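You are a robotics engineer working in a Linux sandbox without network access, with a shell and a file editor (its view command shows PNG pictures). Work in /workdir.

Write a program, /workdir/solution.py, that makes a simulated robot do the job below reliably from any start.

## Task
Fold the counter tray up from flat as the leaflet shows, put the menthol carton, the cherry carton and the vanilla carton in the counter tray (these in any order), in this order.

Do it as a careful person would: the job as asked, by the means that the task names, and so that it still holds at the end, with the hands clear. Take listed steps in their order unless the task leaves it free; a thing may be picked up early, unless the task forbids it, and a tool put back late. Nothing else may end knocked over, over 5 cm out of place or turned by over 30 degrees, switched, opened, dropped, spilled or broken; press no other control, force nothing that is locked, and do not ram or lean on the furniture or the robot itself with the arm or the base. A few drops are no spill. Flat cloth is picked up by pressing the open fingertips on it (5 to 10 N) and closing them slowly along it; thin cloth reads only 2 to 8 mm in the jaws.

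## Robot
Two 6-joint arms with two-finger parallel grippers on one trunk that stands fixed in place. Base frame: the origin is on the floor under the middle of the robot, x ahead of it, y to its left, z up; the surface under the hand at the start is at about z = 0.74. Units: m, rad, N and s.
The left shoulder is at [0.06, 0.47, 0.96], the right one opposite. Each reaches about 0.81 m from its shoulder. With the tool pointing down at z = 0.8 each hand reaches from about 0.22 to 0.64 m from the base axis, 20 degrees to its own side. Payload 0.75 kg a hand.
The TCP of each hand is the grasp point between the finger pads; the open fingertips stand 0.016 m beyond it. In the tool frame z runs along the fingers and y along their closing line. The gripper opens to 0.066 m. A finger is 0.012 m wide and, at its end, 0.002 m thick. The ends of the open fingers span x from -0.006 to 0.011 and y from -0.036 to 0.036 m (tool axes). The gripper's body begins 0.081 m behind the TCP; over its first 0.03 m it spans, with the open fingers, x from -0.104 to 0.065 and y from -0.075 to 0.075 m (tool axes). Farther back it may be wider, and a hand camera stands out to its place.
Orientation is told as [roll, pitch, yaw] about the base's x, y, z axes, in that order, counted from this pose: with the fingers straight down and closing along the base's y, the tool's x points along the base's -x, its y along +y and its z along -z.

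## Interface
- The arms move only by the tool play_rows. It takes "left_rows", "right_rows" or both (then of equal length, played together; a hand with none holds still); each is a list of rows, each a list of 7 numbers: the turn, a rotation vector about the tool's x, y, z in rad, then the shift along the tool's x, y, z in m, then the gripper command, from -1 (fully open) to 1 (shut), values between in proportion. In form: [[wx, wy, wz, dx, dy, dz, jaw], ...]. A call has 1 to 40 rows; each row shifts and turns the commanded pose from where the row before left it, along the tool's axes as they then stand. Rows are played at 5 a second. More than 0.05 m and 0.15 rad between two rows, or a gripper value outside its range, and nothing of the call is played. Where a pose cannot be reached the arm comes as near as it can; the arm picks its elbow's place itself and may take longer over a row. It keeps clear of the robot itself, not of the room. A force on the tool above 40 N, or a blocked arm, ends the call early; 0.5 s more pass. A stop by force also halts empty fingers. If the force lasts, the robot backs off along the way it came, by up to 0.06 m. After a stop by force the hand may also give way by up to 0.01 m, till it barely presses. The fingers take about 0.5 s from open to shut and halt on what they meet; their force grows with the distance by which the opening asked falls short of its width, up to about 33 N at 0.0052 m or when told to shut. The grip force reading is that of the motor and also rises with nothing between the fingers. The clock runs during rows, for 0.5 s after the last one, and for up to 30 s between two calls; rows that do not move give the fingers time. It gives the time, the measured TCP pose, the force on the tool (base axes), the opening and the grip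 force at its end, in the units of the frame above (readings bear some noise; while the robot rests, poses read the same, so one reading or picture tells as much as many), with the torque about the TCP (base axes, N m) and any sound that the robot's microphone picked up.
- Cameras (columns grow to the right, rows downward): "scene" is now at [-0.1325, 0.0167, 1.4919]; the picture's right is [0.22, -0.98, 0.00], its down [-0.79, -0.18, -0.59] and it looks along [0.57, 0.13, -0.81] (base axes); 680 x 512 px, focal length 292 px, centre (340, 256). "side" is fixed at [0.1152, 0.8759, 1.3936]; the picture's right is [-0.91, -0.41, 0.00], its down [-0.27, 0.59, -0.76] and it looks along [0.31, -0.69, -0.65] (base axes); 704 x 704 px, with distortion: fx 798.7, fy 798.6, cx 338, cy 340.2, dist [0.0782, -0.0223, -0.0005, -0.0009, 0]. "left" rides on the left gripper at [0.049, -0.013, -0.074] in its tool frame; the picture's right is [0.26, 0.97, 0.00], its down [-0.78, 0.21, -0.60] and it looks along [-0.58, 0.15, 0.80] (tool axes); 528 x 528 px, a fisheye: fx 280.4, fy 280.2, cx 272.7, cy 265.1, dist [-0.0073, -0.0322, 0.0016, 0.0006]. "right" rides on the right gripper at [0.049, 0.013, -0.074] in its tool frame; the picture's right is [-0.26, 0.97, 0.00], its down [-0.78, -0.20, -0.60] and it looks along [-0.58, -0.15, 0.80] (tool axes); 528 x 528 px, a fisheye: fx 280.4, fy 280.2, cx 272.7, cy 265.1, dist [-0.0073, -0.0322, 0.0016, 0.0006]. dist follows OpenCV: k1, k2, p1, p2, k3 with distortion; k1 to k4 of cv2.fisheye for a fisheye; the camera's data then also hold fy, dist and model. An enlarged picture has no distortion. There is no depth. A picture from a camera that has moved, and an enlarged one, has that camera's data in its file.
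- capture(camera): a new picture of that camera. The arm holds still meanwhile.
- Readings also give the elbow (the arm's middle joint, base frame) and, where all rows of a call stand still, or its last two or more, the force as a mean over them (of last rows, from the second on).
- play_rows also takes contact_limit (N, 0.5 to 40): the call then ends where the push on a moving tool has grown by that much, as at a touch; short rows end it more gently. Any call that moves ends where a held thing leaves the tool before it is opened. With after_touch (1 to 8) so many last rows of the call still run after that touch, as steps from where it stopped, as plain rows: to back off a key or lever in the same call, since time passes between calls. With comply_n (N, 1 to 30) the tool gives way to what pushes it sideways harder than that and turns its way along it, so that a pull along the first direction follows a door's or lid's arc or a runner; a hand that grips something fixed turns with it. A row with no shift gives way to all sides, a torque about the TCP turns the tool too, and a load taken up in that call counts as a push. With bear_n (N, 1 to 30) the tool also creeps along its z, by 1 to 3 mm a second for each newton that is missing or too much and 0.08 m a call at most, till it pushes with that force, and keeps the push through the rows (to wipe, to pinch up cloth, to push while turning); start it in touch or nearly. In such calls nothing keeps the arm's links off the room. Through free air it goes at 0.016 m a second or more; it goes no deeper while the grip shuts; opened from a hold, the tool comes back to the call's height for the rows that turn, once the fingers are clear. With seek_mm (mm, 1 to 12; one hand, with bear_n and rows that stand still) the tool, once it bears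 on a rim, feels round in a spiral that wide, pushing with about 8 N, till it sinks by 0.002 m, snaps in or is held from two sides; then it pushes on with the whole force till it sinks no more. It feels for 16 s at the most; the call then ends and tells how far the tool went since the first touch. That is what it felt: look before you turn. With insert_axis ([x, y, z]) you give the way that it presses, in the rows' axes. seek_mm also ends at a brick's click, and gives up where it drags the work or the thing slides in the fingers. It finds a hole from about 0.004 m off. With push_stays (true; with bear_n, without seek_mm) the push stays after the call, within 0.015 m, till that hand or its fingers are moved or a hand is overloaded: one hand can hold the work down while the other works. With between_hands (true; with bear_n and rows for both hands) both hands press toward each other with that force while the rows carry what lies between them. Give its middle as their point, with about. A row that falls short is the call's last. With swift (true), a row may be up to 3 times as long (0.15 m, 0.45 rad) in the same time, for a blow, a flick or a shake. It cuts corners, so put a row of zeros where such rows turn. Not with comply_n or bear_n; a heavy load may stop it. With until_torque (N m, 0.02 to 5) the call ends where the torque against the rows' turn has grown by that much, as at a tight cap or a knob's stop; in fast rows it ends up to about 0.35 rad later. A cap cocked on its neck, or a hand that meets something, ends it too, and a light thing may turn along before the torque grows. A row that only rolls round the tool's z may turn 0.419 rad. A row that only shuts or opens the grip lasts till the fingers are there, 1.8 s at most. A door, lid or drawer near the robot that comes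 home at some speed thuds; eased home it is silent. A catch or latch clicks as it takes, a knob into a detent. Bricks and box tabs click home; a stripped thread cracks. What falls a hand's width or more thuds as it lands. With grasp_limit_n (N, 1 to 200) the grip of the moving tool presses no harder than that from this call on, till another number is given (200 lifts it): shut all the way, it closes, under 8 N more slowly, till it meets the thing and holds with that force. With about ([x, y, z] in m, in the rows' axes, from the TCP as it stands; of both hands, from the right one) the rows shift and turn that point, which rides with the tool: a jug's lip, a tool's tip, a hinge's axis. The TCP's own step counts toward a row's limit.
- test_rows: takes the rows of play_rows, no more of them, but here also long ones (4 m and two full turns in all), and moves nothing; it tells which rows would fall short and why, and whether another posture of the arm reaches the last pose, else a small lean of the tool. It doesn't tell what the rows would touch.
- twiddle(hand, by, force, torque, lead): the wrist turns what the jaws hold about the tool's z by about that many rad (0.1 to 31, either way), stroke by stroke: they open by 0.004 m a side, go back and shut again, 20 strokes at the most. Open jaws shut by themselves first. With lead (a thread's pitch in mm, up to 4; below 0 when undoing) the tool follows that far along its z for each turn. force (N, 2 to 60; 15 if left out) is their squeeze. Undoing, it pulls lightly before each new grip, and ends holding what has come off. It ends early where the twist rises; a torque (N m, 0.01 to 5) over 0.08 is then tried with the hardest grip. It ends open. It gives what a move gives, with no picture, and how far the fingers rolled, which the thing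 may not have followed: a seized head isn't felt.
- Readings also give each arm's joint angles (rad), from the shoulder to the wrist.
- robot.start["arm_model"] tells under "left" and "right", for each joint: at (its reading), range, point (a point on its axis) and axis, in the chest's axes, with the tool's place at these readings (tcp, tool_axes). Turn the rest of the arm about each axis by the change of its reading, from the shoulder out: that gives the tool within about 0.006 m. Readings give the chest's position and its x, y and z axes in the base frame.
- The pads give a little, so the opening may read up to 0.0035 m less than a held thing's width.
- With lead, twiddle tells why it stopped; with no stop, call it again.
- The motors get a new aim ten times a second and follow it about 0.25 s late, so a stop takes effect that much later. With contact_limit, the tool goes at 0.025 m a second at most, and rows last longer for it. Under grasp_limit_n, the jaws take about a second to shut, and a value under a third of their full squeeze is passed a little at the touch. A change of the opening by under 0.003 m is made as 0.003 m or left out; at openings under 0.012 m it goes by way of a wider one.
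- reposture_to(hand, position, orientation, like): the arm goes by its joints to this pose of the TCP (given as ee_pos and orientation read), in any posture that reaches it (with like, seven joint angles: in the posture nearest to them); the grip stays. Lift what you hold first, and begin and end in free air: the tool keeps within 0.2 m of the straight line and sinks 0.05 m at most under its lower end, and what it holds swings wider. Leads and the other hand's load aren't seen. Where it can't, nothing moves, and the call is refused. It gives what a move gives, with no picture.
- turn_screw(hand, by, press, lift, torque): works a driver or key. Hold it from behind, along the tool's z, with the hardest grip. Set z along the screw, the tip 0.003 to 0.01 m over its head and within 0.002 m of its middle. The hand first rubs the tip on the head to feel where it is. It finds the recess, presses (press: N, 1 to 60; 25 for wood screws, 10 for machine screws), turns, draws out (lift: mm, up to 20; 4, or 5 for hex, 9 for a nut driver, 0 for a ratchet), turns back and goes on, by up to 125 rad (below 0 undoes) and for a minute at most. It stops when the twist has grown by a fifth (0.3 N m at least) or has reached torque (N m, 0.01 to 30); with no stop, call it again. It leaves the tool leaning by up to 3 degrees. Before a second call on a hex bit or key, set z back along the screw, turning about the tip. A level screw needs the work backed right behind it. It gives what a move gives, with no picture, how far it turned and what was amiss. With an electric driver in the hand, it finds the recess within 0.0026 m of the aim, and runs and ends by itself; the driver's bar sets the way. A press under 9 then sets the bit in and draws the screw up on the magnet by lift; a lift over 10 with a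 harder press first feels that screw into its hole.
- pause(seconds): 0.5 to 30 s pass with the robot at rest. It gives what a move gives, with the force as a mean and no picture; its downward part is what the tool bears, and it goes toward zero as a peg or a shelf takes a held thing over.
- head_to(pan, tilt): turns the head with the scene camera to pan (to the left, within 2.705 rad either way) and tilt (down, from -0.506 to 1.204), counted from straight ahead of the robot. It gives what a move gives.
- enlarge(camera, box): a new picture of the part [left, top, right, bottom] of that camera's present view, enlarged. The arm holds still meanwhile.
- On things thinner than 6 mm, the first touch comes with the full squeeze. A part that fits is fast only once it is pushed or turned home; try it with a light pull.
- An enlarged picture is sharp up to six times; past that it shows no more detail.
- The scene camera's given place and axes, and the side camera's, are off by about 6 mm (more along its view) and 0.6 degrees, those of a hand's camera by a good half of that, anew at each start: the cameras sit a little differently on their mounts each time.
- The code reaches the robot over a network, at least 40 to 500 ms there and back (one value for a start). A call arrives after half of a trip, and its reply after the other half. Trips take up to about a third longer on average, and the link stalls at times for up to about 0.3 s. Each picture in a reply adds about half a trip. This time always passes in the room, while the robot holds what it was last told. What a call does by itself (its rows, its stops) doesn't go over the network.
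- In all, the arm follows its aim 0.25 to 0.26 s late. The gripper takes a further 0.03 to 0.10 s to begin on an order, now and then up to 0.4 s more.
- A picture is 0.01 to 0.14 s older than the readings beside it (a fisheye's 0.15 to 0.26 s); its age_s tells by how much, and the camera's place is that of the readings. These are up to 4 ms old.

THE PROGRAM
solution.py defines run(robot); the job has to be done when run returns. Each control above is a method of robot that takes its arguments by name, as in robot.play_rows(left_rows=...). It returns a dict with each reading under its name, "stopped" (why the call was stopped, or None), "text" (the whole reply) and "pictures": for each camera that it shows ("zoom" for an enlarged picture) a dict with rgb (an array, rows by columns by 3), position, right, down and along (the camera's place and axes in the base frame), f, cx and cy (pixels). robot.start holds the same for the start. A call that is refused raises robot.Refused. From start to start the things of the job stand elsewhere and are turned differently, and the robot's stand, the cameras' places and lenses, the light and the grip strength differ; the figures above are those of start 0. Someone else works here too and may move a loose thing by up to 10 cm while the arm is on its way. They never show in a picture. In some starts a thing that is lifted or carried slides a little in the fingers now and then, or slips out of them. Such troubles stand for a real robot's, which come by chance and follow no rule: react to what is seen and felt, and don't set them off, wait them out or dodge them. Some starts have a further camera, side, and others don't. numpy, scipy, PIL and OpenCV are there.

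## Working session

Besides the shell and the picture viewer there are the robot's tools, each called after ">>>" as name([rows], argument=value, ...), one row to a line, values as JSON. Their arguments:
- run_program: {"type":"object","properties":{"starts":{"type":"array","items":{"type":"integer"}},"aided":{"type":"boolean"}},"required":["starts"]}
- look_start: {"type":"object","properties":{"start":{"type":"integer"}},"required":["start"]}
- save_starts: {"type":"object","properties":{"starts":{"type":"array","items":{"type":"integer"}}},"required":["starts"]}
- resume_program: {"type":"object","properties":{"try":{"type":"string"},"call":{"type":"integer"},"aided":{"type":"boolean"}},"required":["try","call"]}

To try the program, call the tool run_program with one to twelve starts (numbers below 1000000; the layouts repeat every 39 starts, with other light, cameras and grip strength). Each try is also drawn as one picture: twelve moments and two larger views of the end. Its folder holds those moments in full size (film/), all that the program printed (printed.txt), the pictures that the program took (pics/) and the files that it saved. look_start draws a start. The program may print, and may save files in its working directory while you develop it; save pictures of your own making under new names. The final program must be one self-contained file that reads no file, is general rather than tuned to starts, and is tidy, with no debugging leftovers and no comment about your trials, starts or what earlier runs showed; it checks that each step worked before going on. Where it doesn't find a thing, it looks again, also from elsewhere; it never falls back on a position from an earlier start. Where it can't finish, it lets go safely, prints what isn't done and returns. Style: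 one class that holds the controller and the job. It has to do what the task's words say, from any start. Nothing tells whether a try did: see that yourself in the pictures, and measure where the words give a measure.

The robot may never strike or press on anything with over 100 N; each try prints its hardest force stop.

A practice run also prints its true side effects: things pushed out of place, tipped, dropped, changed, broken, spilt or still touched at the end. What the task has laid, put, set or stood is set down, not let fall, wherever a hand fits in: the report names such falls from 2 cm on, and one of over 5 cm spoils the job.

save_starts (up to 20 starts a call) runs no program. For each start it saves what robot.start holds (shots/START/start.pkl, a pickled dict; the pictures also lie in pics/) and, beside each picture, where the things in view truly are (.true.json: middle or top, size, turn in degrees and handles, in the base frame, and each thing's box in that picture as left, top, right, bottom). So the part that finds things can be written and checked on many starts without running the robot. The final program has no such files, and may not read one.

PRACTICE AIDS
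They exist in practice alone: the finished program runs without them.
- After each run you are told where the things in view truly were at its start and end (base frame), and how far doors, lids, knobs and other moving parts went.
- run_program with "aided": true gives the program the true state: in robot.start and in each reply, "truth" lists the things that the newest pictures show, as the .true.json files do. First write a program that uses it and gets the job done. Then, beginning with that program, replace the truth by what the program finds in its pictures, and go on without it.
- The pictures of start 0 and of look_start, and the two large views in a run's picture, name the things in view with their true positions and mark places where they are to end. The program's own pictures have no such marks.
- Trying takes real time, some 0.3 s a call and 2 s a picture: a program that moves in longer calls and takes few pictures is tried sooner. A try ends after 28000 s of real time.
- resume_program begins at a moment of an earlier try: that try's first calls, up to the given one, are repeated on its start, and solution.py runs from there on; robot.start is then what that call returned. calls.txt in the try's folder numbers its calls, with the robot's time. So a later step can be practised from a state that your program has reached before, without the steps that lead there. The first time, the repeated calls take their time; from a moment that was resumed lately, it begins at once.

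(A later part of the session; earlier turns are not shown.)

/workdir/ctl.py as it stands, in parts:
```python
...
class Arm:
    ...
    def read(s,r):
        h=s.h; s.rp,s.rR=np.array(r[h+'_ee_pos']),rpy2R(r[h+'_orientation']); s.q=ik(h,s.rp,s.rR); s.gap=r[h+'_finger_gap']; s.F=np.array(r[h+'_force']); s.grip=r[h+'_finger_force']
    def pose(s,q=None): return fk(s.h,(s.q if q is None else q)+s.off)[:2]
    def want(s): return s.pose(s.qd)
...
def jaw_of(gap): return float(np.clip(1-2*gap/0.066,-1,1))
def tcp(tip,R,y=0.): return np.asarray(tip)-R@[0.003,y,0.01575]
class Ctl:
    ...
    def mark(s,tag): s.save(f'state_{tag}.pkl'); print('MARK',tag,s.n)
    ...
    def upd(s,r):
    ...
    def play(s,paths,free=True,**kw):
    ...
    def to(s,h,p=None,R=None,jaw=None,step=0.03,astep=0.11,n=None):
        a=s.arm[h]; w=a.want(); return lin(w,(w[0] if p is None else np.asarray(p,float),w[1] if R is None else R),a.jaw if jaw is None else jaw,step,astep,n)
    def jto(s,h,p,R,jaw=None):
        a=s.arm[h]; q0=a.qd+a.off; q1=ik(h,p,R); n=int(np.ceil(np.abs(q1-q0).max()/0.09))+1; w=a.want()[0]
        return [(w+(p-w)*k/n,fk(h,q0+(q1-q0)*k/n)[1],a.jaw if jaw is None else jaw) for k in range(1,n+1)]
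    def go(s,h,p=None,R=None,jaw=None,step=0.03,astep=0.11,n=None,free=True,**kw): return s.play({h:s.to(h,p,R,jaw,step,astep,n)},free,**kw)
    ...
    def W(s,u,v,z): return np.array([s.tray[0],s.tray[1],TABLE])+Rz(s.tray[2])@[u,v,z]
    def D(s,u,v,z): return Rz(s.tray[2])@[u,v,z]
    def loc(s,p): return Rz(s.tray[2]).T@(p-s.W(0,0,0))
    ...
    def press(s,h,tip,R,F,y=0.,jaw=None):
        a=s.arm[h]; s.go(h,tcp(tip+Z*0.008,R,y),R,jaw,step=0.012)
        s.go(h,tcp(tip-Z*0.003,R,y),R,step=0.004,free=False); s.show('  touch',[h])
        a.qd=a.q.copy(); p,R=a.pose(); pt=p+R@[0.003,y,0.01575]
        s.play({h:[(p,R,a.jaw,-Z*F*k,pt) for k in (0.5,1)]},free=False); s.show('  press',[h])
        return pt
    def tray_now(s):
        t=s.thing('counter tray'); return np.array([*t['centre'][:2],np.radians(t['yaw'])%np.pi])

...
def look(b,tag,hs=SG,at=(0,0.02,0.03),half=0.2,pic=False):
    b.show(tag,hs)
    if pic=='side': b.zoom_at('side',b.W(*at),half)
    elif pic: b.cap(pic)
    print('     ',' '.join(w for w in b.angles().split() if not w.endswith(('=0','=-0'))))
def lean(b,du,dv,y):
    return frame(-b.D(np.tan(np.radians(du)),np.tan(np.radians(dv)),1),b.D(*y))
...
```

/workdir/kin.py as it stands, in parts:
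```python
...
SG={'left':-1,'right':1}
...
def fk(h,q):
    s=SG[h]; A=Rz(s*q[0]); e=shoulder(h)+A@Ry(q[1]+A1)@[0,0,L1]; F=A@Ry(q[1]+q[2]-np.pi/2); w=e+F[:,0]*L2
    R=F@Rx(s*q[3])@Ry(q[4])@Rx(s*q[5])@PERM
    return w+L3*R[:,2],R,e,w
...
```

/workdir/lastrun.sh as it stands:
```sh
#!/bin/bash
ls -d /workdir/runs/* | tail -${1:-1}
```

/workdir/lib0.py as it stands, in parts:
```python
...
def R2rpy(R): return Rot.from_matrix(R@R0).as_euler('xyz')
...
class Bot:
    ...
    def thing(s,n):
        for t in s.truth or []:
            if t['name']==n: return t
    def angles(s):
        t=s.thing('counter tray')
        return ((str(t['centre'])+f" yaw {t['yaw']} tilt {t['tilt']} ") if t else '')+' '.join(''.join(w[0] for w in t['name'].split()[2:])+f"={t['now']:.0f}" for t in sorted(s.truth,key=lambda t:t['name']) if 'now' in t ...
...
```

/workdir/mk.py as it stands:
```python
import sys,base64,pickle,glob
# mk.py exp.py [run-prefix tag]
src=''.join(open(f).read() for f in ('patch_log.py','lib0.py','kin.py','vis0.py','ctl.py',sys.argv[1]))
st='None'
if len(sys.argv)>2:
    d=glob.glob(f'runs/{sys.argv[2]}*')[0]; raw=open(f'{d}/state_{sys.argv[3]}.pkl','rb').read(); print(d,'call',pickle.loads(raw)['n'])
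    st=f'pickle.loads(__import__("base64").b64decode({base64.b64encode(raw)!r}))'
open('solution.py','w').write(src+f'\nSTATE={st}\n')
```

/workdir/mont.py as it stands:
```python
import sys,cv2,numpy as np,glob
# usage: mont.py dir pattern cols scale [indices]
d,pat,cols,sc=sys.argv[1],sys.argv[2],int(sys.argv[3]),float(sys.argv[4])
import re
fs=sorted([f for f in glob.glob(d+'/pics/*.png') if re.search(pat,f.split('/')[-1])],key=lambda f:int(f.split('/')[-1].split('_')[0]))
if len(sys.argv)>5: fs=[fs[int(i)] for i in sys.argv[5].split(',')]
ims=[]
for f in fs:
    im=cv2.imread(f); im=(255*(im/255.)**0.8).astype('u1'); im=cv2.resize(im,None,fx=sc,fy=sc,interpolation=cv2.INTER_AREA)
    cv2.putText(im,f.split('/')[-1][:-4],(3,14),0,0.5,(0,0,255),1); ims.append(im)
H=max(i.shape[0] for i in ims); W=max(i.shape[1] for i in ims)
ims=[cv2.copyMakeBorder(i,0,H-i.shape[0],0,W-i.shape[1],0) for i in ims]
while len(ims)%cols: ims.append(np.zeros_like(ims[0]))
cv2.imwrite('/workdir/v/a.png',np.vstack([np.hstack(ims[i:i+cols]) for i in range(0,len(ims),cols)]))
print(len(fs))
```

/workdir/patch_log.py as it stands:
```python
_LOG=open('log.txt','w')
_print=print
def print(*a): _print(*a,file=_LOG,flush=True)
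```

```bash
cd /workdir; D=$(./lastrun.sh); echo $D; cat $D/log.txt; python3 mont.py $D zoom 4 0.6
```

```text
/workdir/runs/027_start33
  touch t=25.2 | l tip=[-43.1 -45.5   6.4] e=[ 0.5 -3.   6.3] a=0.5 F=[-10.6  10.6   7.9] g=0.0 19.1
  press t=26.2 | l tip=[-43.2 -45.6   6. ] e=[ 0.  -0.1 -0.3] a=0.3 F=[10.5 -9.4 13.4] g=0.0 18.6
beside t=29.2 | l tip=[-43.1 -45.6   5.9] e=[ 0.  -0.  -0.4] a=0.3 F=[ 9.2 -8.4 13.5] g=0.0 19.1 | r tip=[-39.7  94.3   6.9] e=[2.  0.3 5.4] a=0.4 F=[-0.2  0.9 16.5] g=50.2 0.2
      [0.384, 0.012, 0.741] yaw 88.0 tilt 0
[-0.0395  0.119   0.0034]
push t=31.0 | l tip=[-43.1 -46.    5.9] e=[ 0.4 -0.  -0.4] a=0.4 F=[ 5.8 -5.7 13.8] g=0.0 18.7 | r tip=[-41.8  86.5   6.4] e=[-0.  -1.6 -0.5] a=0.9 F=[-15.   -4.7   6.7] g=52.4 5.5
      [0.384, 0.012, 0.742] yaw 89.0 tilt 0
MARK push 22
lift 3 t=32.5 | l tip=[-40.6 -49.    5.8] e=[ 3.4  2.4 -0.5] a=0.7 F=[-3.3  5.9 14.1] g=0.0 19.0 | r tip=[-43.6  81.3   8.2] e=[ 5.  -3.5 -1.3] a=1.0 F=[-10.   -1.2  -6.3] g=51.8 3.9
      [0.389, 0.012, 0.742] yaw 90.0 tilt 0 bw=1 row=1
lift 6 t=34.1 | l tip=[-40.4 -49.4   5.9] e=[ 3.8  2.6 -0.4] a=0.7 F=[-2.2  2.9 13.3] g=0.0 18.4 | r tip=[-43.5  80.6  11.3] e=[ 5.5 -3.3 -0.8] a=1.0 F=[-9.9 -0.9 -7.5] g=51.8 4.7
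      [0.39, 0.013, 0.742] yaw 90.0 tilt 1 bw=2 fw=1 row=1
lift 12 t=35.6 | l tip=[-40.1 -50.    6.1] e=[ 4.4  2.9 -0.2] a=0.7 F=[ 1.1  0.9 13.7] g=0.0 19.1 | r tip=[-42.7  79.9  17.4] e=[ 5.4 -2.6  0.2] a=0.9 F=[-10.3   0.5  -7.8] g=52.1 4.5
      [0.39, 0.013, 0.744] yaw 90.0 tilt 3 bw=4 fw=2 row=1
lift 18 t=37.1 | l tip=[-39.8 -51.    6.5] e=[5.4 3.2 0.2] a=0.8 F=[ 3.9 -0.3 13.6] g=0.0 18.9 | r tip=[-41.2  78.3  23.8] e=[ 5.6 -1.2  1.6] a=1.0 F=[-8.6  3.7 -5.2] g=52.1 5.2
      [0.392, 0.014, 0.746] yaw 89.0 tilt 4 bw=5 fw=4 low=1 row=1
lift 24 t=38.5 | l tip=[-39.7 -51.3   6.7] e=[5.7 3.3 0.4] a=0.9 F=[ 3.6 -0.3 13.7] g=0.0 19.1 | r tip=[-41.1  77.5  28.3] e=[ 4.6 -1.1  1.3] a=1.1 F=[-11.9   0.8  -6.4] g=52.4 5.4
      [0.392, 0.014, 0.747] yaw 89.0 tilt 6 bw=5 fw=6 low=1 row=1
lift 30 t=40.0 | l tip=[-39.7 -51.5   6.8] e=[5.9 3.3 0.5] a=0.9 F=[ 3.8 -0.8 13.9] g=0.0 18.6 | r tip=[-41.1  76.9  31.3] e=[ 2.9 -1.1 -0.4] a=1.0 F=[-13.9   1.5  -5.7] g=52.7 6.6
      [0.392, 0.014, 0.748] yaw 89.0 tilt 6 bw=6 fw=6 low=1 row=1
off t=41.5 | l tip=[-39.3 -51.3   5.7] e=[ 5.7  3.7 -0.6] a=0.8 F=[ 2.7  0.8 12.8] g=0.0 18.8 | r tip=[-41.1  92.4  40. ] e=[ 1.1 -0.9  0.3] a=0.4 F=[ 5.3  9.6 -3.4] g=50.0 0.0
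      [0.392, 0.014, 0.741] yaw 89.0 tilt 0
down t=43.0 | l tip=[-39.3 -51.2   5.7] e=[ 5.6  3.7 -0.6] a=0.7 F=[ 3.1  0.6 12.7] g=0.0 19.0 | r tip=[-41.2 100.3   7.3] e=[-0.1 -1.1  0.4] a=0.3 F=[1.3 2.5 6.3] g=50.0 0.0
      [0.392, 0.014, 0.741] yaw 89.0 tilt 0
MARK down 36
7
```

```bash
cd /workdir
cat > e21.py <<'EOF'
def job(b):
    h='right'; a=b.arm[h]; g=0.036; jw=jaw_of(g); u=0.03; sy=1
    R=lean(b,0,10,(0,1,0)); Rh=lean(b,12,-25,(1,0,0))
    b.play({h:b.jto(h,tcp(b.W(u,0.121,0.06),R,sy*g/2),R,jw),'left':b.jto('left',tcp(b.W(u+.015,0.015,0.06),Rh),Rh,0.98)})
    b.press('left',b.W(u+.015,0.015,0.003),Rh,22)
    b.go(h,tcp(b.W(u,0.121,0.008),R,sy*g/2),step=0.012); b.go(h,tcp(b.W(u,0.121,-0.002),R,sy*g/2),step=0.004,free=False); look(b,'beside')
    a.qd=a.q.copy(); p0,R=a.pose(); tip=b.loc(p0+R@[0.003,sy*g/2,0.01575]); z0=tip[2]; print(tip); L=0.0536
    def P(x,r,N,T):
        t=b.W(u,0.0614+r*np.cos(x),z0+r*np.sin(x)); return (tcp(t,R,sy*g/2),R,jw,b.D(0,-N*np.cos(x)-T*np.sin(x),-N*np.sin(x)+T*np.cos(x)-2*(x==0)),t)
    b.play({h:[P(0,L+.003,0,0),P(0,L,0,0),P(0,L-.001,4,0),P(0,L-.002,8,0),P(0,L-.004,11,0),P(0,L-.004,11,0)]},free=False); look(b,'push'); b.mark('push')
    p=0
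    for x in (6,12,18,24,30,36):
        b.play({h:[P(y,L-.004,11,min(7,np.degrees(y)*.35)) for y in np.radians(np.linspace(p,x,4)[1:])]},free=False); p=x; look(b,f'lift {x}')
    b.play({h:[P(np.radians(36),L+k,0,0) for k in (0,.005,.012)]},free=False); look(b,'off')
    b.play({h:[P(np.radians(x),L+.01,0,0) for x in (20,10,3,0)]},free=False); look(b,'down'); b.mark('down')
    if b.thing('counter tray back wall')['now']<2: return
    def arc(a0,a1,r=0.045): b.play({h:[P(x,r,0,0) for x in np.radians(np.linspace(a0,a1,int(abs(a1-a0)/6)+2)[1:])]},free=False)
    b.play({h:[P(0,r,0,0) for r in (0.058,0.052,0.045)]},free=False); look(b,'under')
    p=0
    for x in (15,30,45,8,45,60,15,60,80,95,30):
        arc(p,x); p=x; look(b,f'push {x}',pic='side' if x in(60,95) else 0)
    b.mark('w90')
EOF
python3 mk.py e21.py 017 cal
```

```text
runs/017_start33 call 14
```

>>> resume_program(try="017_start33", call=14, aided=true)

```text
start 33: the program ran to its end; ended at 41 s after 15 calls; force stops 0; side effects: ct tray is still touched; picture: runs/028_start33/film.png
truly, at the start (base frame, m): counter tray middle [0.383, 0.014, 0.741], turned 88.0 degrees; menthol carton middle [0.546, 0.413, 0.762], turned -117.0 degrees; counter tray inside top [0.379, 0.014, 0.743], turned 88.0 degrees; cherry carton middle [0.604, -0.29, 0.762], turned 134.0 degrees; vanilla carton middle [0.396, -0.309, 0.762], turned -142.0 degrees; counter tray right wall top middle [0.388, 0.186, 0.741], turned to 0.0 degrees (shut 90.0, open 0.0); counter tray right outer wall middle [0.387, 0.156, 0.741], turned to 0.0 degrees (shut 90.0, open 0.0); counter tray right inner wall middle [0.389, 0.216, 0.741], turned to 0.0 degrees (shut 90.0, open 0.0); counter tray right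 back ear middle [0.3, 0.156, 0.741], turned to 0.0 degrees (shut 90.0, open 0.0); counter tray right front ear middle [0.474, 0.151, 0.741], turned to 0.0 degrees (shut 90.0, open 0.0); counter tray back wall middle [0.295, 0.016, 0.741], turned to 0.0 degrees (shut 90.0, open 0.0); counter tray front wall middle [0.472, 0.012, 0.741], turned to 0.0 degrees (shut 90.0, open 0.0); counter tray left inner wall middle [0.378, -0.188, 0.741], turned to 0.0 degrees (shut 90.0, open 0.0); counter tray left wall top middle [0.379, -0.158, 0.741], turned to 0.0 degrees (shut 90.0, open 0.0); counter tray left outer wall middle [0.38, -0.129, 0.741], turned to 0.0 degrees (shut 90.0, open 0.0); counter tray left back ear middle [0.293, -0.123, 0.741], turned to 0.0 degrees (shut 90.0, open 0.0)
truly, at the end (base frame, m): counter tray middle [0.394, 0.015, 0.741], turned 90.0 degrees; menthol carton middle [0.546, 0.413, 0.762], turned -117.0 degrees; counter tray inside top [0.39, 0.015, 0.743], turned 90.0 degrees; cherry carton middle [0.604, -0.29, 0.762], turned 134.0 degrees; vanilla carton middle [0.396, -0.309, 0.762], turned -142.0 degrees; counter tray back wall middle [0.306, 0.014, 0.742], turned to 0.1 degrees (shut 90.0, open 0.0); counter tray right outer wall middle [0.394, 0.157, 0.742], turned to 0.8 degrees (shut 90.0, open 0.0); counter tray front wall middle [0.482, 0.015, 0.742], turned to 0.1 degrees (shut 90.0, open 0.0); counter tray right back ear middle [0.307, 0.154, 0.742], turned to 0.1 degrees (shut 90.0, open 0.0); counter tray right wall top middle [0.393, 0.187, 0.742], turned to -0.0 degrees (shut 90.0, open 0.0); counter tray right front ear middle [0.48, 0.155, 0.742], turned to 0.3 degrees (shut 90.0, open 0.0); counter tray right inner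 wall middle [0.393, 0.216, 0.743], turned to -0.0 degrees (shut 90.0, open 0.0); counter tray left back ear middle [0.308, -0.125, 0.742], turned to 0.1 degrees (shut 90.0, open 0.0); counter tray left outer wall middle [0.395, -0.128, 0.742], turned to 0.1 degrees (shut 90.0, open 0.0); counter tray left front ear middle [0.482, -0.125, 0.742], turned to 0.0 degrees (shut 90.0, open 0.0); counter tray left wall top middle [0.395, -0.158, 0.742], turned to -0.0 degrees (shut 90.0, open 0.0)
truly, parts that move: counter tray right wall top turns from 90 (shut) to 0 (open) degrees: 0 at the start, 0 to 0 on the way, -0 at the end; counter tray right outer wall turns from 90 (shut) to 0 (open) degrees: 0 at the start, 0 to 0.8 on the way, 0.8 at the end; counter tray right inner wall turns from 90 (shut) to 0 (open) degrees: 0 at the start, 0 to 0 on the way, -0 at the end; counter tray right back ear turns from 90 (shut) to 0 (open) degrees: 0 at the start, 0 to 0.1 on the way, 0.1 at the end; counter tray right front ear turns from 90 (shut) to 0 (open) degrees: 0 at the start, 0 to 0.3 on the way, 0.3 at the end; counter tray back wall turns from 90 (shut) to 0 (open) degrees: 0 at the start, 0 to 15.2 on the way, 0.1 at the end; counter tray front wall turns from 90 (shut) to 0 (open) degrees: 0 at the start, 0 to 0.1 on the way, 0.1 at the end; counter tray left inner wall turns from 90 (shut) to 0 (open) degrees: 0 at the start, 0 to 0 on the way, 0 at the end
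```

```bash
cd /workdir; D=$(./lastrun.sh); echo $D; cat $D/log.txt; python3 mont.py $D zoom 3 0.6
```

```text
/workdir/runs/028_start33
  touch t=24.4 | l tip=[43.3 14.5  6.6] e=[ 0.5 -1.6  6.6] a=0.5 F=[-7.6  8.8  9.3] g=0.0 19.1
  press t=25.5 | l tip=[43.2 14.5  6.4] e=[ 0.  -0.1 -0.3] a=0.2 F=[ 3.7 -3.6 15.6] g=0.0 19.3
beside t=28.4 | l tip=[43.3 14.4  6.4] e=[ 0.1 -0.  -0.3] a=0.2 F=[ 3.3 -2.1 17.2] g=0.0 19.0 | r tip=[ 29.6 101.5   7.5] e=[ 1.7 -0.5  6.4] a=0.3 F=[-0.7 -0.2 13.6] g=36.2 0.4
      [0.384, 0.013, 0.741] yaw 88.0 tilt 0
[0.0296 0.1192 0.0043]
push t=30.3 | l tip=[44.  12.6  6. ] e=[ 1.8  0.7 -0.6] a=0.4 F=[ 3.8 -2.6 15.9] g=0.0 18.8 | r tip=[27.6 92.   7.3] e=[ 1.4 -2.3 -0.2] a=0.6 F=[-15.   -6.2   7.8] g=38.3 5.4
      [0.386, 0.013, 0.741] yaw 89.0 tilt 0
MARK push 21
lift 6 t=31.5 | l tip=[45.1  9.8  6.1] e=[ 4.5  1.8 -0.4] a=0.8 F=[ 4.5 -0.8 14.4] g=0.0 18.9 | r tip=[26.3 86.6 10.4] e=[ 6.5 -3.6 -2.3] a=0.8 F=[-10.9  -0.6  -7.7] g=37.8 4.7
      [0.392, 0.014, 0.741] yaw 90.0 tilt 0 bw=3 row=1
lift 12 t=32.8 | l tip=[45.2  9.4  6.1] e=[ 4.9  1.9 -0.4] a=0.8 F=[ 6.5 -0.7 15.1] g=0.0 19.0 | r tip=[26.1 85.8 14.6] e=[ 6.5 -3.9 -3.3] a=0.9 F=[-8.3  4.9 -8.3] g=38.1 5.3
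      [0.392, 0.014, 0.741] yaw 90.0 tilt 0 bw=8 row=1
lift 18 t=34.0 | l tip=[45.1  9.4  6.1] e=[ 4.9  1.8 -0.4] a=0.9 F=[ 9.2 -3.4 15.9] g=0.0 18.8 | r tip=[26.4 84.9 18.9] e=[ 6.1 -3.6 -4. ] a=1.0 F=[-9.5  3.  -9.3] g=38.1 5.1
      [0.392, 0.014, 0.741] yaw 90.0 tilt 0 bw=13 row=1
lift 24 t=35.3 | l tip=[45.2  8.5  6.2] e=[ 5.8  2.  -0.3] a=1.0 F=[ 6.9 -3.7 15.3] g=0.0 18.7 | r tip=[25.6 83.3 21.5] e=[ 5.8 -4.3 -6.2] a=0.9 F=[-12.8   0.4  -9.8] g=38.3 5.8
      [0.394, 0.014, 0.741] yaw 90.0 tilt 0 bw=15 row=1
lift 30 t=36.6 | l tip=[45.5  8.2  6.1] e=[ 6.1  2.3 -0.4] a=1.0 F=[ 6.3 -3.6 15.9] g=0.0 19.0 | r tip=[18.4 54.7 37.4] e=[ 31.6 -12.    5. ] a=2.7 F=[ 0.  -2.1 -4.3] g=35.9 0.1
      [0.394, 0.015, 0.741] yaw 90.0 tilt 0 row=1
lift 36 t=37.8 | l tip=[45.5  8.3  6.1] e=[ 6.   2.3 -0.4] a=1.0 F=[ 6.7 -2.9 15.7] g=0.0 18.5 | r tip=[18.7 51.7 42.1] e=[ 31.8 -11.7   5.4] a=2.7 F=[-1.8 -2.4 -4.7] g=35.9 0.0
      [0.394, 0.015, 0.741] yaw 90.0 tilt 0 row=1
off t=39.1 | l tip=[45.5  8.3  6.1] e=[ 6.   2.3 -0.4] a=1.0 F=[ 6.5 -1.8 14.8] g=0.0 18.8 | r tip=[30.  95.3 45.9] e=[ 1.4 -0.  -0.1] a=0.2 F=[ 6.4 15.3 -4.4] g=35.9 0.0
      [0.394, 0.015, 0.741] yaw 90.0 tilt 0 row=1
down t=40.5 | l tip=[45.5  8.3  6.1] e=[ 6.   2.3 -0.4] a=1.0 F=[ 5.8 -1.9 15.1] g=0.0 19.3 | r tip=[ 27.9 107.2   7.5] e=[ 0. -2. -0.] a=0.3 F=[ -5.6 -14.2   6.9] g=35.9 0.1
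      [0.394, 0.015, 0.741] yaw 90.0 tilt 0 row=1
MARK down 29Traceback (most recent call last):
  File "/workdir/mont.py", line 11, in <module>
    H=max(i.shape[0] for i in ims); W=max(i.shape[1] for i in ims)
ValueError: max() iterable argument is empty
```

```bash
cd /workdir
cat > e22.py <<'EOF'
def job(b):
    h='left'; a=b.arm[h]; g=0.03; jw=jaw_of(g); v=0.083; sy=1; U=0.11245; L=0.0565
    R=lean(b,10,0,(1,0,0)); Rh=lean(b,-35,0,(1,0,0))
    b.play({h:b.jto(h,tcp(b.W(U+L+.006,v,0.06),R,sy*g/2),R,jw),'right':b.jto('right',tcp(b.W(0.0,v,0.06),Rh),Rh,0.98)})
    b.press('right',b.W(0.0,v,0.003),Rh,18)
    b.go(h,tcp(b.W(U+L+.006,v,0.008),R,sy*g/2),step=0.012); b.go(h,tcp(b.W(U+L+.006,v,-0.002),R,sy*g/2),step=0.004,free=False); look(b,'beside')
    a.qd=a.q.copy(); p0,R=a.pose(); tip=b.loc(p0+R@[0.003,sy*g/2,0.01575]); z0=tip[2]; print(tip)
    def P(x,r,N,T,ln=10):
        R=lean(b,ln,0,(1,0,0)); t=b.W(U+r*np.cos(x),v,z0+r*np.sin(x)); return (tcp(t,R,sy*g/2),R,jw,b.D(-N*np.cos(x)-T*np.sin(x),0,-N*np.sin(x)+T*np.cos(x)-2*(x==0)),t)
    N=6
    b.play({h:[P(0,L+.003,0,0),P(0,L,0,0),P(0,L-.001,3,0),P(0,L-.002,N,0),P(0,L-.002,N,0)]},free=False); look(b,'push'); b.mark('push')
    p=0
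    for x in (8,16,24,32,40):
        b.play({h:[P(y,L-.002,N,min(2,np.degrees(y)*.1)) for y in np.radians(np.linspace(p,x,4)[1:])]},free=False); p=x; look(b,f'lift {x}',[h])
    b.play({h:[P(np.radians(40),L+k,0,0) for k in (0,.005,.012)]},free=False); look(b,'off',[h])
    b.play({h:[P(np.radians(x),L+.01,0,0) for x in (30,20,10,3,0)]},free=False); look(b,'down',[h]); b.mark('down')
    if b.thing('counter tray right back ear')['now']<2: return
    def arc(a0,a1,r=0.046): b.play({h:[P(np.radians(x),r,0,0,30) for x in np.linspace(a0,a1,int(abs(a1-a0)/6)+2)[1:]]},free=False)
    b.play({h:[P(0.02,L+.01,0,0,l) for l in (15,20,25,30)]+[P(0,r,0,0,30) for r in (0.058,0.052,0.046)]},free=False); look(b,'under',[h])
    p=0
    for x in (45,5,60,10,90,20,120,40,150,60,165,60):
        arc(p,x); p=x; look(b,f'push {x}',[h],pic='side' if x in(90,165) else 0)
    for i in range(2): b.upd(b.r.pause(seconds=20)); print(b.angles())
    b.mark('w90')
EOF
python3 mk.py e22.py 017 cal
```

```text
runs/017_start33 call 14
```

>>> resume_program(try="017_start33", call=14, aided=true)

```text
start 33: the program ran to its end; ended at 123 s after 31 calls; force stops 1, the hardest at 40 N; side effects: none; picture: runs/029_start33/film.png
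truly, at the start (base frame, m): counter tray middle [0.383, 0.014, 0.741], turned 88.0 degrees; menthol carton middle [0.546, 0.413, 0.762], turned -117.0 degrees; counter tray inside top [0.379, 0.014, 0.743], turned 88.0 degrees; cherry carton middle [0.604, -0.29, 0.762], turned 134.0 degrees; vanilla carton middle [0.396, -0.309, 0.762], turned -142.0 degrees; counter tray right wall top middle [0.388, 0.186, 0.741], turned to 0.0 degrees (shut 90.0, open 0.0); counter tray right outer wall middle [0.387, 0.156, 0.741], turned to 0.0 degrees (shut 90.0, open 0.0); counter tray right inner wall middle [0.389, 0.216, 0.741], turned to 0.0 degrees (shut 90.0, open 0.0); counter tray right back ear middle [0.3, 0.156, 0.741], turned to 0.0 degrees (shut 90.0, open 0.0); counter tray right front ear middle [0.474, 0.151, 0.741], turned to 0.0 degrees (shut 90.0, open 0.0); counter tray back wall middle [0.295, 0.016, 0.741], turned to 0.0 degrees (shut 90.0, open 0.0); counter tray front wall middle [0.472, 0.012, 0.741], turned to 0.0 degrees (shut 90.0, open 0.0); counter tray left inner wall middle [0.378, -0.188, 0.741], turned to 0.0 degrees (shut 90.0, open 0.0); counter tray left wall top middle [0.379, -0.158, 0.741], turned to 0.0 degrees (shut 90.0, open 0.0); counter tray left outer wall middle [0.38, -0.129, 0.741], turned to 0.0 degrees (shut 90.0, open 0.0); counter tray left back ear middle [0.293, -0.123, 0.741], turned to 0.0 degrees (shut 90.0, open 0.0)
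truly, at the end (base frame, m): counter tray middle [0.387, -0.006, 0.741], turned 90.0 degrees; menthol carton middle [0.546, 0.413, 0.762], turned -117.0 degrees; counter tray inside top [0.383, -0.006, 0.743], turned 90.0 degrees; cherry carton middle [0.604, -0.29, 0.762], turned 134.0 degrees; vanilla carton middle [0.396, -0.309, 0.762], turned -142.0 degrees; counter tray back wall middle [0.298, -0.005, 0.741], turned to -0.0 degrees (shut 90.0, open 0.0); counter tray right back ear middle [0.301, 0.13, 0.757], turned to 34.2 degrees (shut 90.0, open 0.0); counter tray right outer wall middle [0.388, 0.137, 0.742], turned to 0.0 degrees (shut 90.0, open 0.0); counter tray right wall top middle [0.388, 0.167, 0.742], turned to -0.0 degrees (shut 90.0, open 0.0); counter tray right inner wall middle [0.388, 0.196, 0.742], turned to -0.0 degrees (shut 90.0, open 0.0); counter tray left back ear middle [0.299, -0.145, 0.742], turned to 0.1 degrees (shut 90.0, open 0.0); counter tray front wall middle [0.475, -0.006, 0.741], turned to -0.0 degrees (shut 90.0, open 0.0); counter tray left outer wall middle [0.386, -0.148, 0.742], turned to 0.1 degrees (shut 90.0, open 0.0); counter tray right front ear middle [0.474, 0.133, 0.741], turned to 0.0 degrees (shut 90.0, open 0.0); counter tray left wall top middle [0.385, -0.178, 0.742], turned to 0.0 degrees (shut 90.0, open 0.0); counter tray left front ear middle [0.472, -0.146, 0.742], turned to 0.1 degrees (shut 90.0, open 0.0)
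truly, parts that move: counter tray right wall top turns from 90 (shut) to 0 (open) degrees: 0 at the start, 0 to 0 on the way, -0 at the end; counter tray right outer wall turns from 90 (shut) to 0 (open) degrees: 0 at the start, 0 to 0 on the way, 0 at the end; counter tray right inner wall turns from 90 (shut) to 0 (open) degrees: 0 at the start, 0 to 0 on the way, -0 at the end; counter tray right back ear turns from 90 (shut) to 0 (open) degrees: 0 at the start, 0 to 70.9 on the way, 34.2 at the end; counter tray right front ear turns from 90 (shut) to 0 (open) degrees: 0 at the start, 0 to 0 on the way, 0 at the end; counter tray back wall turns from 90 (shut) to 0 (open) degrees: 0 at the start, 0 to 0 on the way, -0 at the end; counter tray front wall turns from 90 (shut) to 0 (open) degrees: 0 at the start, 0 to 0 on the way, -0 at the end; counter tray left inner wall turns from 90 (shut) to 0 (open) degrees: 0 at the start, 0 to 0 on the way, -0 at the end
```

```bash
cd /workdir; D=$(./lastrun.sh); echo $D; cat $D/log.txt; python3 mont.py $D zoom 2 0.6
```

```text
/workdir/runs/029_start33
  touch t=23.2 | r tip=[ 2.7 79.9  6.3] e=[3.  2.4 6.2] a=0.9 F=[-4.8 -8.2 10.2] g=0.0 17.9
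  press t=24.3 | r tip=[ 3.  79.6  6.2] e=[ 0.3  0.3 -0.1] a=0.4 F=[ 2.8  7.1 11. ] g=0.0 18.0
beside t=27.2 | l tip=[160.3  83.4   4.1] e=[-0.4  0.2  3.5] a=0.2 F=[-1.4  4.4 17.8] g=30.8 2.0 | r tip=[ 2.8 79.5  6.1] e=[ 0.4  0.1 -0.2] a=0.5 F=[ 3.7  6.  10. ] g=0.0 18.0
      [0.384, 0.015, 0.742] yaw 88.0 tilt 0
[0.1751 0.0834 0.0015]
push t=28.9 | l tip=[153.9  83.2   4. ] e=[-0.1  1.6 -0.1] a=0.5 F=[-4.8 14.1  9.5] g=31.6 4.2 | r tip=[ 2.7 79.6  6.1] e=[ 0.3 -0.  -0.2] a=0.5 F=[ 3.3  3.4 11.9] g=0.0 18.0
      [0.384, 0.015, 0.742] yaw 88.0 tilt 0
MARK push 21
lift 8 t=30.3 | l tip=[153.6  83.   10.8] e=[ 0.1  1.8 -0.8] a=0.7 F=[ 2.1  8.1 -5.2] g=31.6 4.3
      [0.384, 0.015, 0.742] yaw 88.0 tilt 0 rbe=7
lift 16 t=31.6 | l tip=[152.2  82.7  17.5] e=[ 0.4  2.1 -1.6] a=0.3 F=[-0.3 10.8 -5.4] g=31.9 4.8
      [0.384, 0.015, 0.742] yaw 88.0 tilt 0 rbe=13
lift 24 t=32.9 | l tip=[149.4  82.9  26.6] e=[0.2 1.9 0.3] a=0.2 F=[-0.8 11.1 -3.5] g=31.9 4.2
      [0.384, 0.015, 0.742] yaw 88.0 tilt 0 rbe=23
lift 32 t=34.1 | l tip=[146.   82.8  33.3] e=[0.3 2.  0.3] a=0.2 F=[-1.6 11.1 -0.5] g=32.1 4.2
      [0.384, 0.014, 0.742] yaw 88.0 tilt 0 rbe=30
lift 40 t=35.3 | l tip=[140.7  83.   40.8] e=[0.1 1.3 1.6] a=0.2 F=[-2.7 11.6  1.3] g=31.9 4.5
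      [0.384, 0.014, 0.742] yaw 88.0 tilt 0 rbe=39
off t=36.6 | l tip=[149.5  83.8  47.8] e=[-0.8 -0.7 -0.3] a=0.4 F=[ 5.2 -5.1 -4.6] g=30.0 0.0
      [0.384, 0.014, 0.742] yaw 88.0 tilt 0 rbe=15
down t=38.2 | l tip=[163.8  83.2   4. ] e=[-0.2 -0.4 -0.1] a=0.2 F=[-0.5 -0.4  8.9] g=30.0 0.2
      [0.384, 0.014, 0.742] yaw 88.0 tilt 0 rbe=4
MARK down 28
   >> stopped in row 7 (left hand): the force on the tool passed its limit at 40 N (the readings are from after the stop); the commanded pose is now the measured one
under t=40.4 | l tip=[158.8  81.3   9.8] e=[0. 0. 0.] a=0.0 F=[2.1 0.9 4.8] g=30.0 0.1
      [0.384, 0.014, 0.742] yaw 88.0 tilt 0 rbe=11
push 45 t=42.7 | l tip=[132.   80.8  47.4] e=[2.1 0.1 5.8] a=1.0 F=[-0.1  2.1 -5.4] g=30.2 0.1
      [0.384, 0.014, 0.741] yaw 88.0 tilt 0 rbe=51
push 5 t=44.8 | l tip=[143.4  79.7  19.3] e=[ 3.  -1.7  6.2] a=1.2 F=[ 2.1 -0.3  3.6] g=30.0 0.0
      [0.385, 0.014, 0.741] yaw 88.0 tilt 0 rbe=23
push 60 t=47.5 | l tip=[121.8  80.9  54.3] e=[ 2.  -0.6  5.4] a=0.7 F=[ 0.1  0.6 -6.4] g=30.2 0.5
      [0.385, 0.013, 0.742] yaw 88.0 tilt 0 rbe=63
push 10 t=49.9 | l tip=[142.8  80.   22.8] e=[ 2.7 -1.8  5.7] a=1.1 F=[ 1.6 -2.8  3.1] g=30.0 0.2
      [0.386, 0.01, 0.741] yaw 88.0 tilt 0 rbe=29
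push 90 t=53.4 | l tip=[99.2 80.1 60.5] e=[ 2.8 -0.2  5.5] a=0.7 F=[-4.   5.3  2.3] g=30.0 0.7
      [0.387, -0.003, 0.742] yaw 89.0 tilt 0 rbe=71
push 20 t=56.7 | l tip=[140.8  78.8  31.2] e=[ 4.  -1.7  6.4] a=1.2 F=[ 0.6 -1.6  3.7] g=30.0 0.1
      [0.387, -0.006, 0.741] yaw 90.0 tilt 0 rbe=34
push 120 t=60.8 | l tip=[76.  80.2 55.2] e=[ 2.7 -0.4  6.4] a=1.0 F=[-3.4  5.4  2.7] g=30.0 0.1
      [0.387, -0.006, 0.741] yaw 90.0 tilt 0 rbe=34
push 40 t=64.2 | l tip=[132.8  79.6  44.8] e=[ 3.1 -1.7  6.2] a=1.1 F=[ 1.5 -1.4  3. ] g=30.0 0.0
      [0.387, -0.006, 0.741] yaw 90.0 tilt 0 rbe=34
push 150 t=68.7 | l tip=[58.1 80.  39. ] e=[ 2.8 -1.5  7. ] a=0.7 F=[-3.2  4.8  3.8] g=30.0 0.1
      [0.387, -0.006, 0.741] yaw 90.0 tilt 0 rbe=34
push 60 t=72.6 | l tip=[119.6  79.4  56.8] e=[ 3.4 -2.8  7.9] a=0.9 F=[ 5.1 -5.7 -3.6] g=30.0 0.1
      [0.387, -0.006, 0.741] yaw 90.0 tilt 0 rbe=34
push 165 t=76.8 | l tip=[53.6 79.4 27.5] e=[ 3.4 -1.4  6.6] a=0.9 F=[-3.5  4.3  4.1] g=30.0 0.0
      [0.387, -0.006, 0.741] yaw 90.0 tilt 0 rbe=34
push 60 t=81.4 | l tip=[120.2  79.5  56.5] e=[ 3.3 -2.2  7.7] a=1.1 F=[ 4.8 -5.2 -4. ] g=30.0 0.0
      [0.387, -0.006, 0.741] yaw 90.0 tilt 0 rbe=34
[0.387, -0.006, 0.741] yaw 90.0 tilt 0 bw=-0 fw=-0 lbe=0 lfe=0 low=0 lwt=0 rbe=34 rfe=0 riw=-0 row=0 rwt=-0
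[0.387, -0.006, 0.741] yaw 90.0 tilt 0 bw=-0 fw=-0 lbe=0 lfe=0 low=0 lwt=0 rbe=34 rfe=0 riw=-0 row=0 rwt=-0
MARK w90 45
2
```

```bash
cd /workdir
cat >> ctl.py <<'EOF'
def resync(b):
    b.play({h:b.to(h,b.arm[h].want()[0]+Z*0.05) for h in SG})
    for h,a in b.arm.items():
        a.qc=a.q.copy(); p,R=fk(h,a.qc)[:2]
        b.upd(b.r.reposture_to(hand=h,position=p.tolist(),orientation=R2rpy(R).tolist(),like=np.insert(a.qc,2,0).tolist())); a.qd=a.q.copy(); a.tau=0
EOF
cat > e23.py <<'EOF'
def job(b):
    resync(b); b.tray=b.tray_now()
    h='left'; a=b.arm[h]; g=0.02; jw=jaw_of(g); v=0.083; sy=1; U=0.11245; L=0.0565; z0=0.002
    Rh=lean(b,-35,0,(1,0,0))
    def P(x,r,ln=25):
        x=np.radians(x); R=lean(b,ln,0,(1,0,0)); t=b.W(U+r*np.cos(x),v,z0+r*np.sin(x)); return (tcp(t,R,sy*g/2),R,jw)
    b.play({h:b.jto(h,*P(40,.1)),'right':b.jto('right',tcp(b.W(-0.02,v,0.06),Rh),Rh,0.98)})
    b.press('right',b.W(-0.02,v,0.003),Rh,18)
    b.play({h:[P(30,.085),P(20,.07),P(15,.06),P(15,.045)]})
    def arc(a0,a1,r=0.043): b.play({h:[P(x,r) for x in np.linspace(a0,a1,int(abs(a1-a0)/8)+2)[1:]]},free=False)
    p=15
    for x in (90,25,110,35,130,45,150,55,170,60):
        arc(p,x); p=x; look(b,f'push {x}',[h],pic='side' if x in(170,60) else 0)
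    b.mark('w90')
EOF
python3 mk.py e23.py 029 w90
```

```text
runs/029_start33 call 45
```

>>> resume_program(try="029_start33", call=45, aided=true)

```text
start 33: the program ran to its end; ended at 163 s after 20 calls; force stops 2, the hardest at 46 N; side effects: ct tray back is still touched; picture: runs/030_start33/film.png
truly, at the start (base frame, m): counter tray middle [0.383, 0.014, 0.741], turned 88.0 degrees; menthol carton middle [0.546, 0.413, 0.762], turned -117.0 degrees; counter tray inside top [0.379, 0.014, 0.743], turned 88.0 degrees; cherry carton middle [0.604, -0.29, 0.762], turned 134.0 degrees; vanilla carton middle [0.396, -0.309, 0.762], turned -142.0 degrees; counter tray right wall top middle [0.388, 0.186, 0.741], turned to 0.0 degrees (shut 90.0, open 0.0); counter tray right outer wall middle [0.387, 0.156, 0.741], turned to 0.0 degrees (shut 90.0, open 0.0); counter tray right inner wall middle [0.389, 0.216, 0.741], turned to 0.0 degrees (shut 90.0, open 0.0); counter tray right back ear middle [0.3, 0.156, 0.741], turned to 0.0 degrees (shut 90.0, open 0.0); counter tray right front ear middle [0.474, 0.151, 0.741], turned to 0.0 degrees (shut 90.0, open 0.0); counter tray back wall middle [0.295, 0.016, 0.741], turned to 0.0 degrees (shut 90.0, open 0.0); counter tray front wall middle [0.472, 0.012, 0.741], turned to 0.0 degrees (shut 90.0, open 0.0); counter tray left inner wall middle [0.378, -0.188, 0.741], turned to 0.0 degrees (shut 90.0, open 0.0); counter tray left wall top middle [0.379, -0.158, 0.741], turned to 0.0 degrees (shut 90.0, open 0.0); counter tray left outer wall middle [0.38, -0.129, 0.741], turned to 0.0 degrees (shut 90.0, open 0.0); counter tray left back ear middle [0.293, -0.123, 0.741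], turned to 0.0 degrees (shut 90.0, open 0.0)
truly, at the end (base frame, m): counter tray middle [0.395, -0.024, 0.742], turned 89.0 degrees; menthol carton middle [0.546, 0.413, 0.762], turned -117.0 degrees; counter tray inside top [0.391, -0.024, 0.743], turned 89.0 degrees; cherry carton middle [0.604, -0.29, 0.762], turned 134.0 degrees; vanilla carton middle [0.396, -0.309, 0.762], turned -142.0 degrees; counter tray back wall middle [0.307, -0.022, 0.741], turned to 0.0 degrees (shut 90.0, open 0.0); counter tray right back ear middle [0.311, 0.1, 0.767], turned to 69.2 degrees (shut 90.0, open 0.0); counter tray right outer wall middle [0.398, 0.119, 0.742], turned to 0.2 degrees (shut 90.0, open 0.0); counter tray right wall top middle [0.398, 0.149, 0.742], turned to -0.0 degrees (shut 90.0, open 0.0); counter tray left back ear middle [0.306, -0.162, 0.742], turned to 0.2 degrees (shut 90.0, open 0.0); counter tray right inner wall middle [0.399, 0.178, 0.742], turned to -0.0 degrees (shut 90.0, open 0.0); counter tray left outer wall middle [0.393, -0.166, 0.742], turned to 0.1 degrees (shut 90.0, open 0.0); counter tray front wall middle [0.484, -0.025, 0.742], turned to -0.0 degrees (shut 90.0, open 0.0); counter tray left wall top middle [0.392, -0.196, 0.742], turned to 0.0 degrees (shut 90.0, open 0.0); counter tray right front ear middle [0.484, 0.114, 0.742], turned to 0.0 degrees (shut 90.0, open 0.0); counter tray left inner wall middle [0.392, -0.225, 0.742], turned to -0.0 degrees (shut 90.0, open 0.0)
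truly, parts that move: counter tray right wall top turns from 90 (shut) to 0 (open) degrees: 0 at the start, 0 to 0 on the way, -0 at the end; counter tray right outer wall turns from 90 (shut) to 0 (open) degrees: 0 at the start, 0 to 0.2 on the way, 0.2 at the end; counter tray right inner wall turns from 90 (shut) to 0 (open) degrees: 0 at the start, 0 to 0 on the way, -0 at the end; counter tray right back ear turns from 90 (shut) to 0 (open) degrees: 0 at the start, 0 to 125.5 on the way, 69.2 at the end; counter tray right front ear turns from 90 (shut) to 0 (open) degrees: 0 at the start, 0 to 0 on the way, 0 at the end; counter tray back wall turns from 90 (shut) to 0 (open) degrees: 0 at the start, 0 to 0 on the way, 0 at the end; counter tray front wall turns from 90 (shut) to 0 (open) degrees: 0 at the start, 0 to 0 on the way, -0 at the end; counter tray left inner wall turns from 90 (shut) to 0 (open) degrees: 0 at the start, 0 to 0 on the way, -0 at the end
```

```bash
cd /workdir; D=$(./lastrun.sh); echo $D; cat $D/log.txt; python3 mont.py $D zoom 2 0.6
```

```text
/workdir/runs/030_start33
  touch t=129.9 | r tip=[-18.3  81.2   5.9] e=[1.7 1.5 5.8] a=0.8 F=[-4.7 -8.4 12.7] g=0.0 18.2
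  press t=130.9 | r tip=[-18.5  81.2   5.8] e=[ 0.  -0.2 -0.1] a=0.2 F=[ 1.8  6.  12.2] g=0.0 17.7
push 90 t=135.2 | l tip=[104.2  84.2  48.8] e=[-1.2  0.7 -0.4] a=0.6 F=[-4.9  5.7  1.6] g=20.0 0.0
      [0.393, -0.02, 0.742] yaw 89.0 tilt 0 rbe=31
push 25 t=137.8 | l tip=[142.1  84.2  24.3] e=[-1.2 -0.3 -0. ] a=0.4 F=[-0.4 -0.3  2.9] g=20.0 0.2
      [0.393, -0.02, 0.742] yaw 89.0 tilt 0 rbe=16
push 110 t=140.7 | l tip=[90.4 84.2 45.9] e=[-1.1  1.6 -0.7] a=0.7 F=[-4.6  7.2  2.3] g=20.0 1.3
      [0.393, -0.02, 0.742] yaw 89.0 tilt 0 rbe=88
push 35 t=143.4 | l tip=[137.2  84.1  31.7] e=[-1.  -1.5  0.9] a=0.5 F=[ 1.6 -0.9  4.2] g=20.0 0.1
      [0.393, -0.02, 0.742] yaw 89.0 tilt 0 rbe=43
push 130 t=146.4 | l tip=[76.6 83.1 39.7] e=[-0.1  0.8  0.6] a=0.5 F=[-3.3  5.8  3.1] g=20.0 0.6
      [0.393, -0.019, 0.742] yaw 89.0 tilt 0 rbe=112
push 45 t=149.3 | l tip=[133.   83.2  37.9] e=[-0.2 -0.8  1.2] a=0.7 F=[-0.6  0.3  3. ] g=20.0 0.0
      [0.393, -0.019, 0.742] yaw 89.0 tilt 0 rbe=54
push 150 t=152.8 | l tip=[68.8 83.1 34.9] e=[-0.1  2.7  7.2] a=0.3 F=[-8.9 19.1 20.9] g=20.8 1.9
      [0.393, -0.019, 0.742] yaw 89.0 tilt 0 rbe=126
push 55 t=155.8 | l tip=[126.7  83.3  42.5] e=[-0.2 -1.4  1. ] a=0.5 F=[ 4.8 -6.1 -2.7] g=20.0 0.0
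      [0.393, -0.019, 0.742] yaw 89.0 tilt 0 rbe=64
   >> stopped in row 15 (left hand): the force on the tool passed its limit at 46 N (the readings are from after the stop); the commanded pose is now the measured one
push 170 t=159.4 | l tip=[68.3 83.  35.1] e=[0. 0. 0.] a=0.0 F=[1.2 3.4 8.9] g=21.1 2.8
      [0.394, -0.02, 0.742] yaw 89.0 tilt 0 rbe=125
push 60 t=163.1 | l tip=[120.6  80.6  52.4] e=[ 2.2 -4.   8.9] a=1.4 F=[ 5.3 -4.9 -4.5] g=20.0 0.1
      [0.395, -0.024, 0.742] yaw 89.0 tilt 0 rbe=69
MARK w90 65
2
```

```bash
cd /workdir
sed -e 's/Rh,22)/Rh,24)/; s/P(0,L-.004,11,0),P(0,L-.004,11,0)/P(0,L-.004,12,0),P(0,L-.005,15,0),P(0,L-.005,15,0)/; s/P(y,L-.004,11,/P(y,L-.005,15,/; s/(6,12,18,24,30,36)/(6,12,18,24,30,36,42)/; s/np.radians(36),L+k/np.radians(42),L+k/; s/for k in (0,.005,.012)/for k in (-.003,.005,.016)/; s/P(np.radians(x),L+.01,0,0) for x in (20,10,3,0)/P(np.radians(x),L+.012,0,0) for x in (30,20,10,4,1)/' e21.py > e24.py
python3 - <<'EOF'
s=open('/workdir/e24.py').read()
s=s.replace("b.mark('down')\n","b.mark('down'); b.tray=b.tray_now()\n").replace("P(0,r,0,0) for r in (0.058,0.052,0.045)","P(0.025,r,0,0) for r in (0.06,0.055,0.05)").replace("(15,30,45,8,45,60,15,60,80,95,30)","(15,30,45,60,75,90,35)").replace("p=0\n    for x in (15","p=2\n    for x in (15")
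open('/workdir/e24.py','w').write(s)
EOF
python3 mk.py e24.py 017 cal
```

```text
runs/017_start33 call 14
```

>>> resume_program(try="017_start33", call=14, aided=true)

```text
start 33: the program ran to its end; ended at 42 s after 16 calls; force stops 0; side effects: ct tray is still touched; picture: runs/031_start33/film.png
truly, at the start (base frame, m): counter tray middle [0.383, 0.014, 0.741], turned 88.0 degrees; menthol carton middle [0.546, 0.413, 0.762], turned -117.0 degrees; counter tray inside top [0.379, 0.014, 0.743], turned 88.0 degrees; cherry carton middle [0.604, -0.29, 0.762], turned 134.0 degrees; vanilla carton middle [0.396, -0.309, 0.762], turned -142.0 degrees; counter tray right wall top middle [0.388, 0.186, 0.741], turned to 0.0 degrees (shut 90.0, open 0.0); counter tray right outer wall middle [0.387, 0.156, 0.741], turned to 0.0 degrees (shut 90.0, open 0.0); counter tray right inner wall middle [0.389, 0.216, 0.741], turned to 0.0 degrees (shut 90.0, open 0.0); counter tray right back ear middle [0.3, 0.156, 0.741], turned to 0.0 degrees (shut 90.0, open 0.0); counter tray right front ear middle [0.474, 0.151, 0.741], turned to 0.0 degrees (shut 90.0, open 0.0); counter tray back wall middle [0.295, 0.016, 0.741], turned to 0.0 degrees (shut 90.0, open 0.0); counter tray front wall middle [0.472, 0.012, 0.741], turned to 0.0 degrees (shut 90.0, open 0.0); counter tray left inner wall middle [0.378, -0.188, 0.741], turned to 0.0 degrees (shut 90.0, open 0.0); counter tray left wall top middle [0.379, -0.158, 0.741], turned to 0.0 degrees (shut 90.0, open 0.0); counter tray left outer wall middle [0.38, -0.129, 0.741], turned to 0.0 degrees (shut 90.0, open 0.0); counter tray left back ear middle [0.293, -0.123, 0.741], turned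 to 0.0 degrees (shut 90.0, open 0.0)
truly, at the end (base frame, m): counter tray middle [0.4, 0.014, 0.741], turned 91.0 degrees; menthol carton middle [0.546, 0.413, 0.762], turned -117.0 degrees; counter tray inside top [0.396, 0.013, 0.743], turned 91.0 degrees; cherry carton middle [0.604, -0.29, 0.762], turned 134.0 degrees; vanilla carton middle [0.396, -0.309, 0.762], turned -142.0 degrees; counter tray back wall middle [0.312, 0.011, 0.742], turned to 0.5 degrees (shut 90.0, open 0.0); counter tray right outer wall middle [0.396, 0.156, 0.742], turned to 1.0 degrees (shut 90.0, open 0.0); counter tray front wall middle [0.488, 0.016, 0.742], turned to 0.2 degrees (shut 90.0, open 0.0); counter tray right back ear middle [0.31, 0.151, 0.742], turned to 0.3 degrees (shut 90.0, open 0.0); counter tray right wall top middle [0.396, 0.186, 0.742], turned to -0.0 degrees (shut 90.0, open 0.0); counter tray right front ear middle [0.483, 0.155, 0.742], turned to 0.3 degrees (shut 90.0, open 0.0); counter tray right inner wall middle [0.395, 0.215, 0.743], turned to -0.0 degrees (shut 90.0, open 0.0); counter tray left back ear middle [0.316, -0.128, 0.742], turned to 0.4 degrees (shut 90.0, open 0.0); counter tray left outer wall middle [0.403, -0.129, 0.742], turned to 0.3 degrees (shut 90.0, open 0.0); counter tray left front ear middle [0.49, -0.124, 0.742], turned to 0.0 degrees (shut 90.0, open 0.0); counter tray left wall top middle [0.404, -0.159, 0.742], turned to -0.0 degrees (shut 90.0, open 0.0)
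truly, parts that move: counter tray right wall top turns from 90 (shut) to 0 (open) degrees: 0 at the start, 0 to 0 on the way, -0 at the end; counter tray right outer wall turns from 90 (shut) to 0 (open) degrees: 0 at the start, 0 to 1 on the way, 1 at the end; counter tray right inner wall turns from 90 (shut) to 0 (open) degrees: 0 at the start, 0 to 0 on the way, -0 at the end; counter tray right back ear turns from 90 (shut) to 0 (open) degrees: 0 at the start, 0 to 0.3 on the way, 0.3 at the end; counter tray right front ear turns from 90 (shut) to 0 (open) degrees: 0 at the start, 0 to 0.3 on the way, 0.3 at the end; counter tray back wall turns from 90 (shut) to 0 (open) degrees: 0 at the start, 0 to 3.1 on the way, 0.5 at the end; counter tray front wall turns from 90 (shut) to 0 (open) degrees: 0 at the start, 0 to 0.3 on the way, 0.2 at the end; counter tray left inner wall turns from 90 (shut) to 0 (open) degrees: 0 at the start, 0 to 0 on the way, 0 at the end
```

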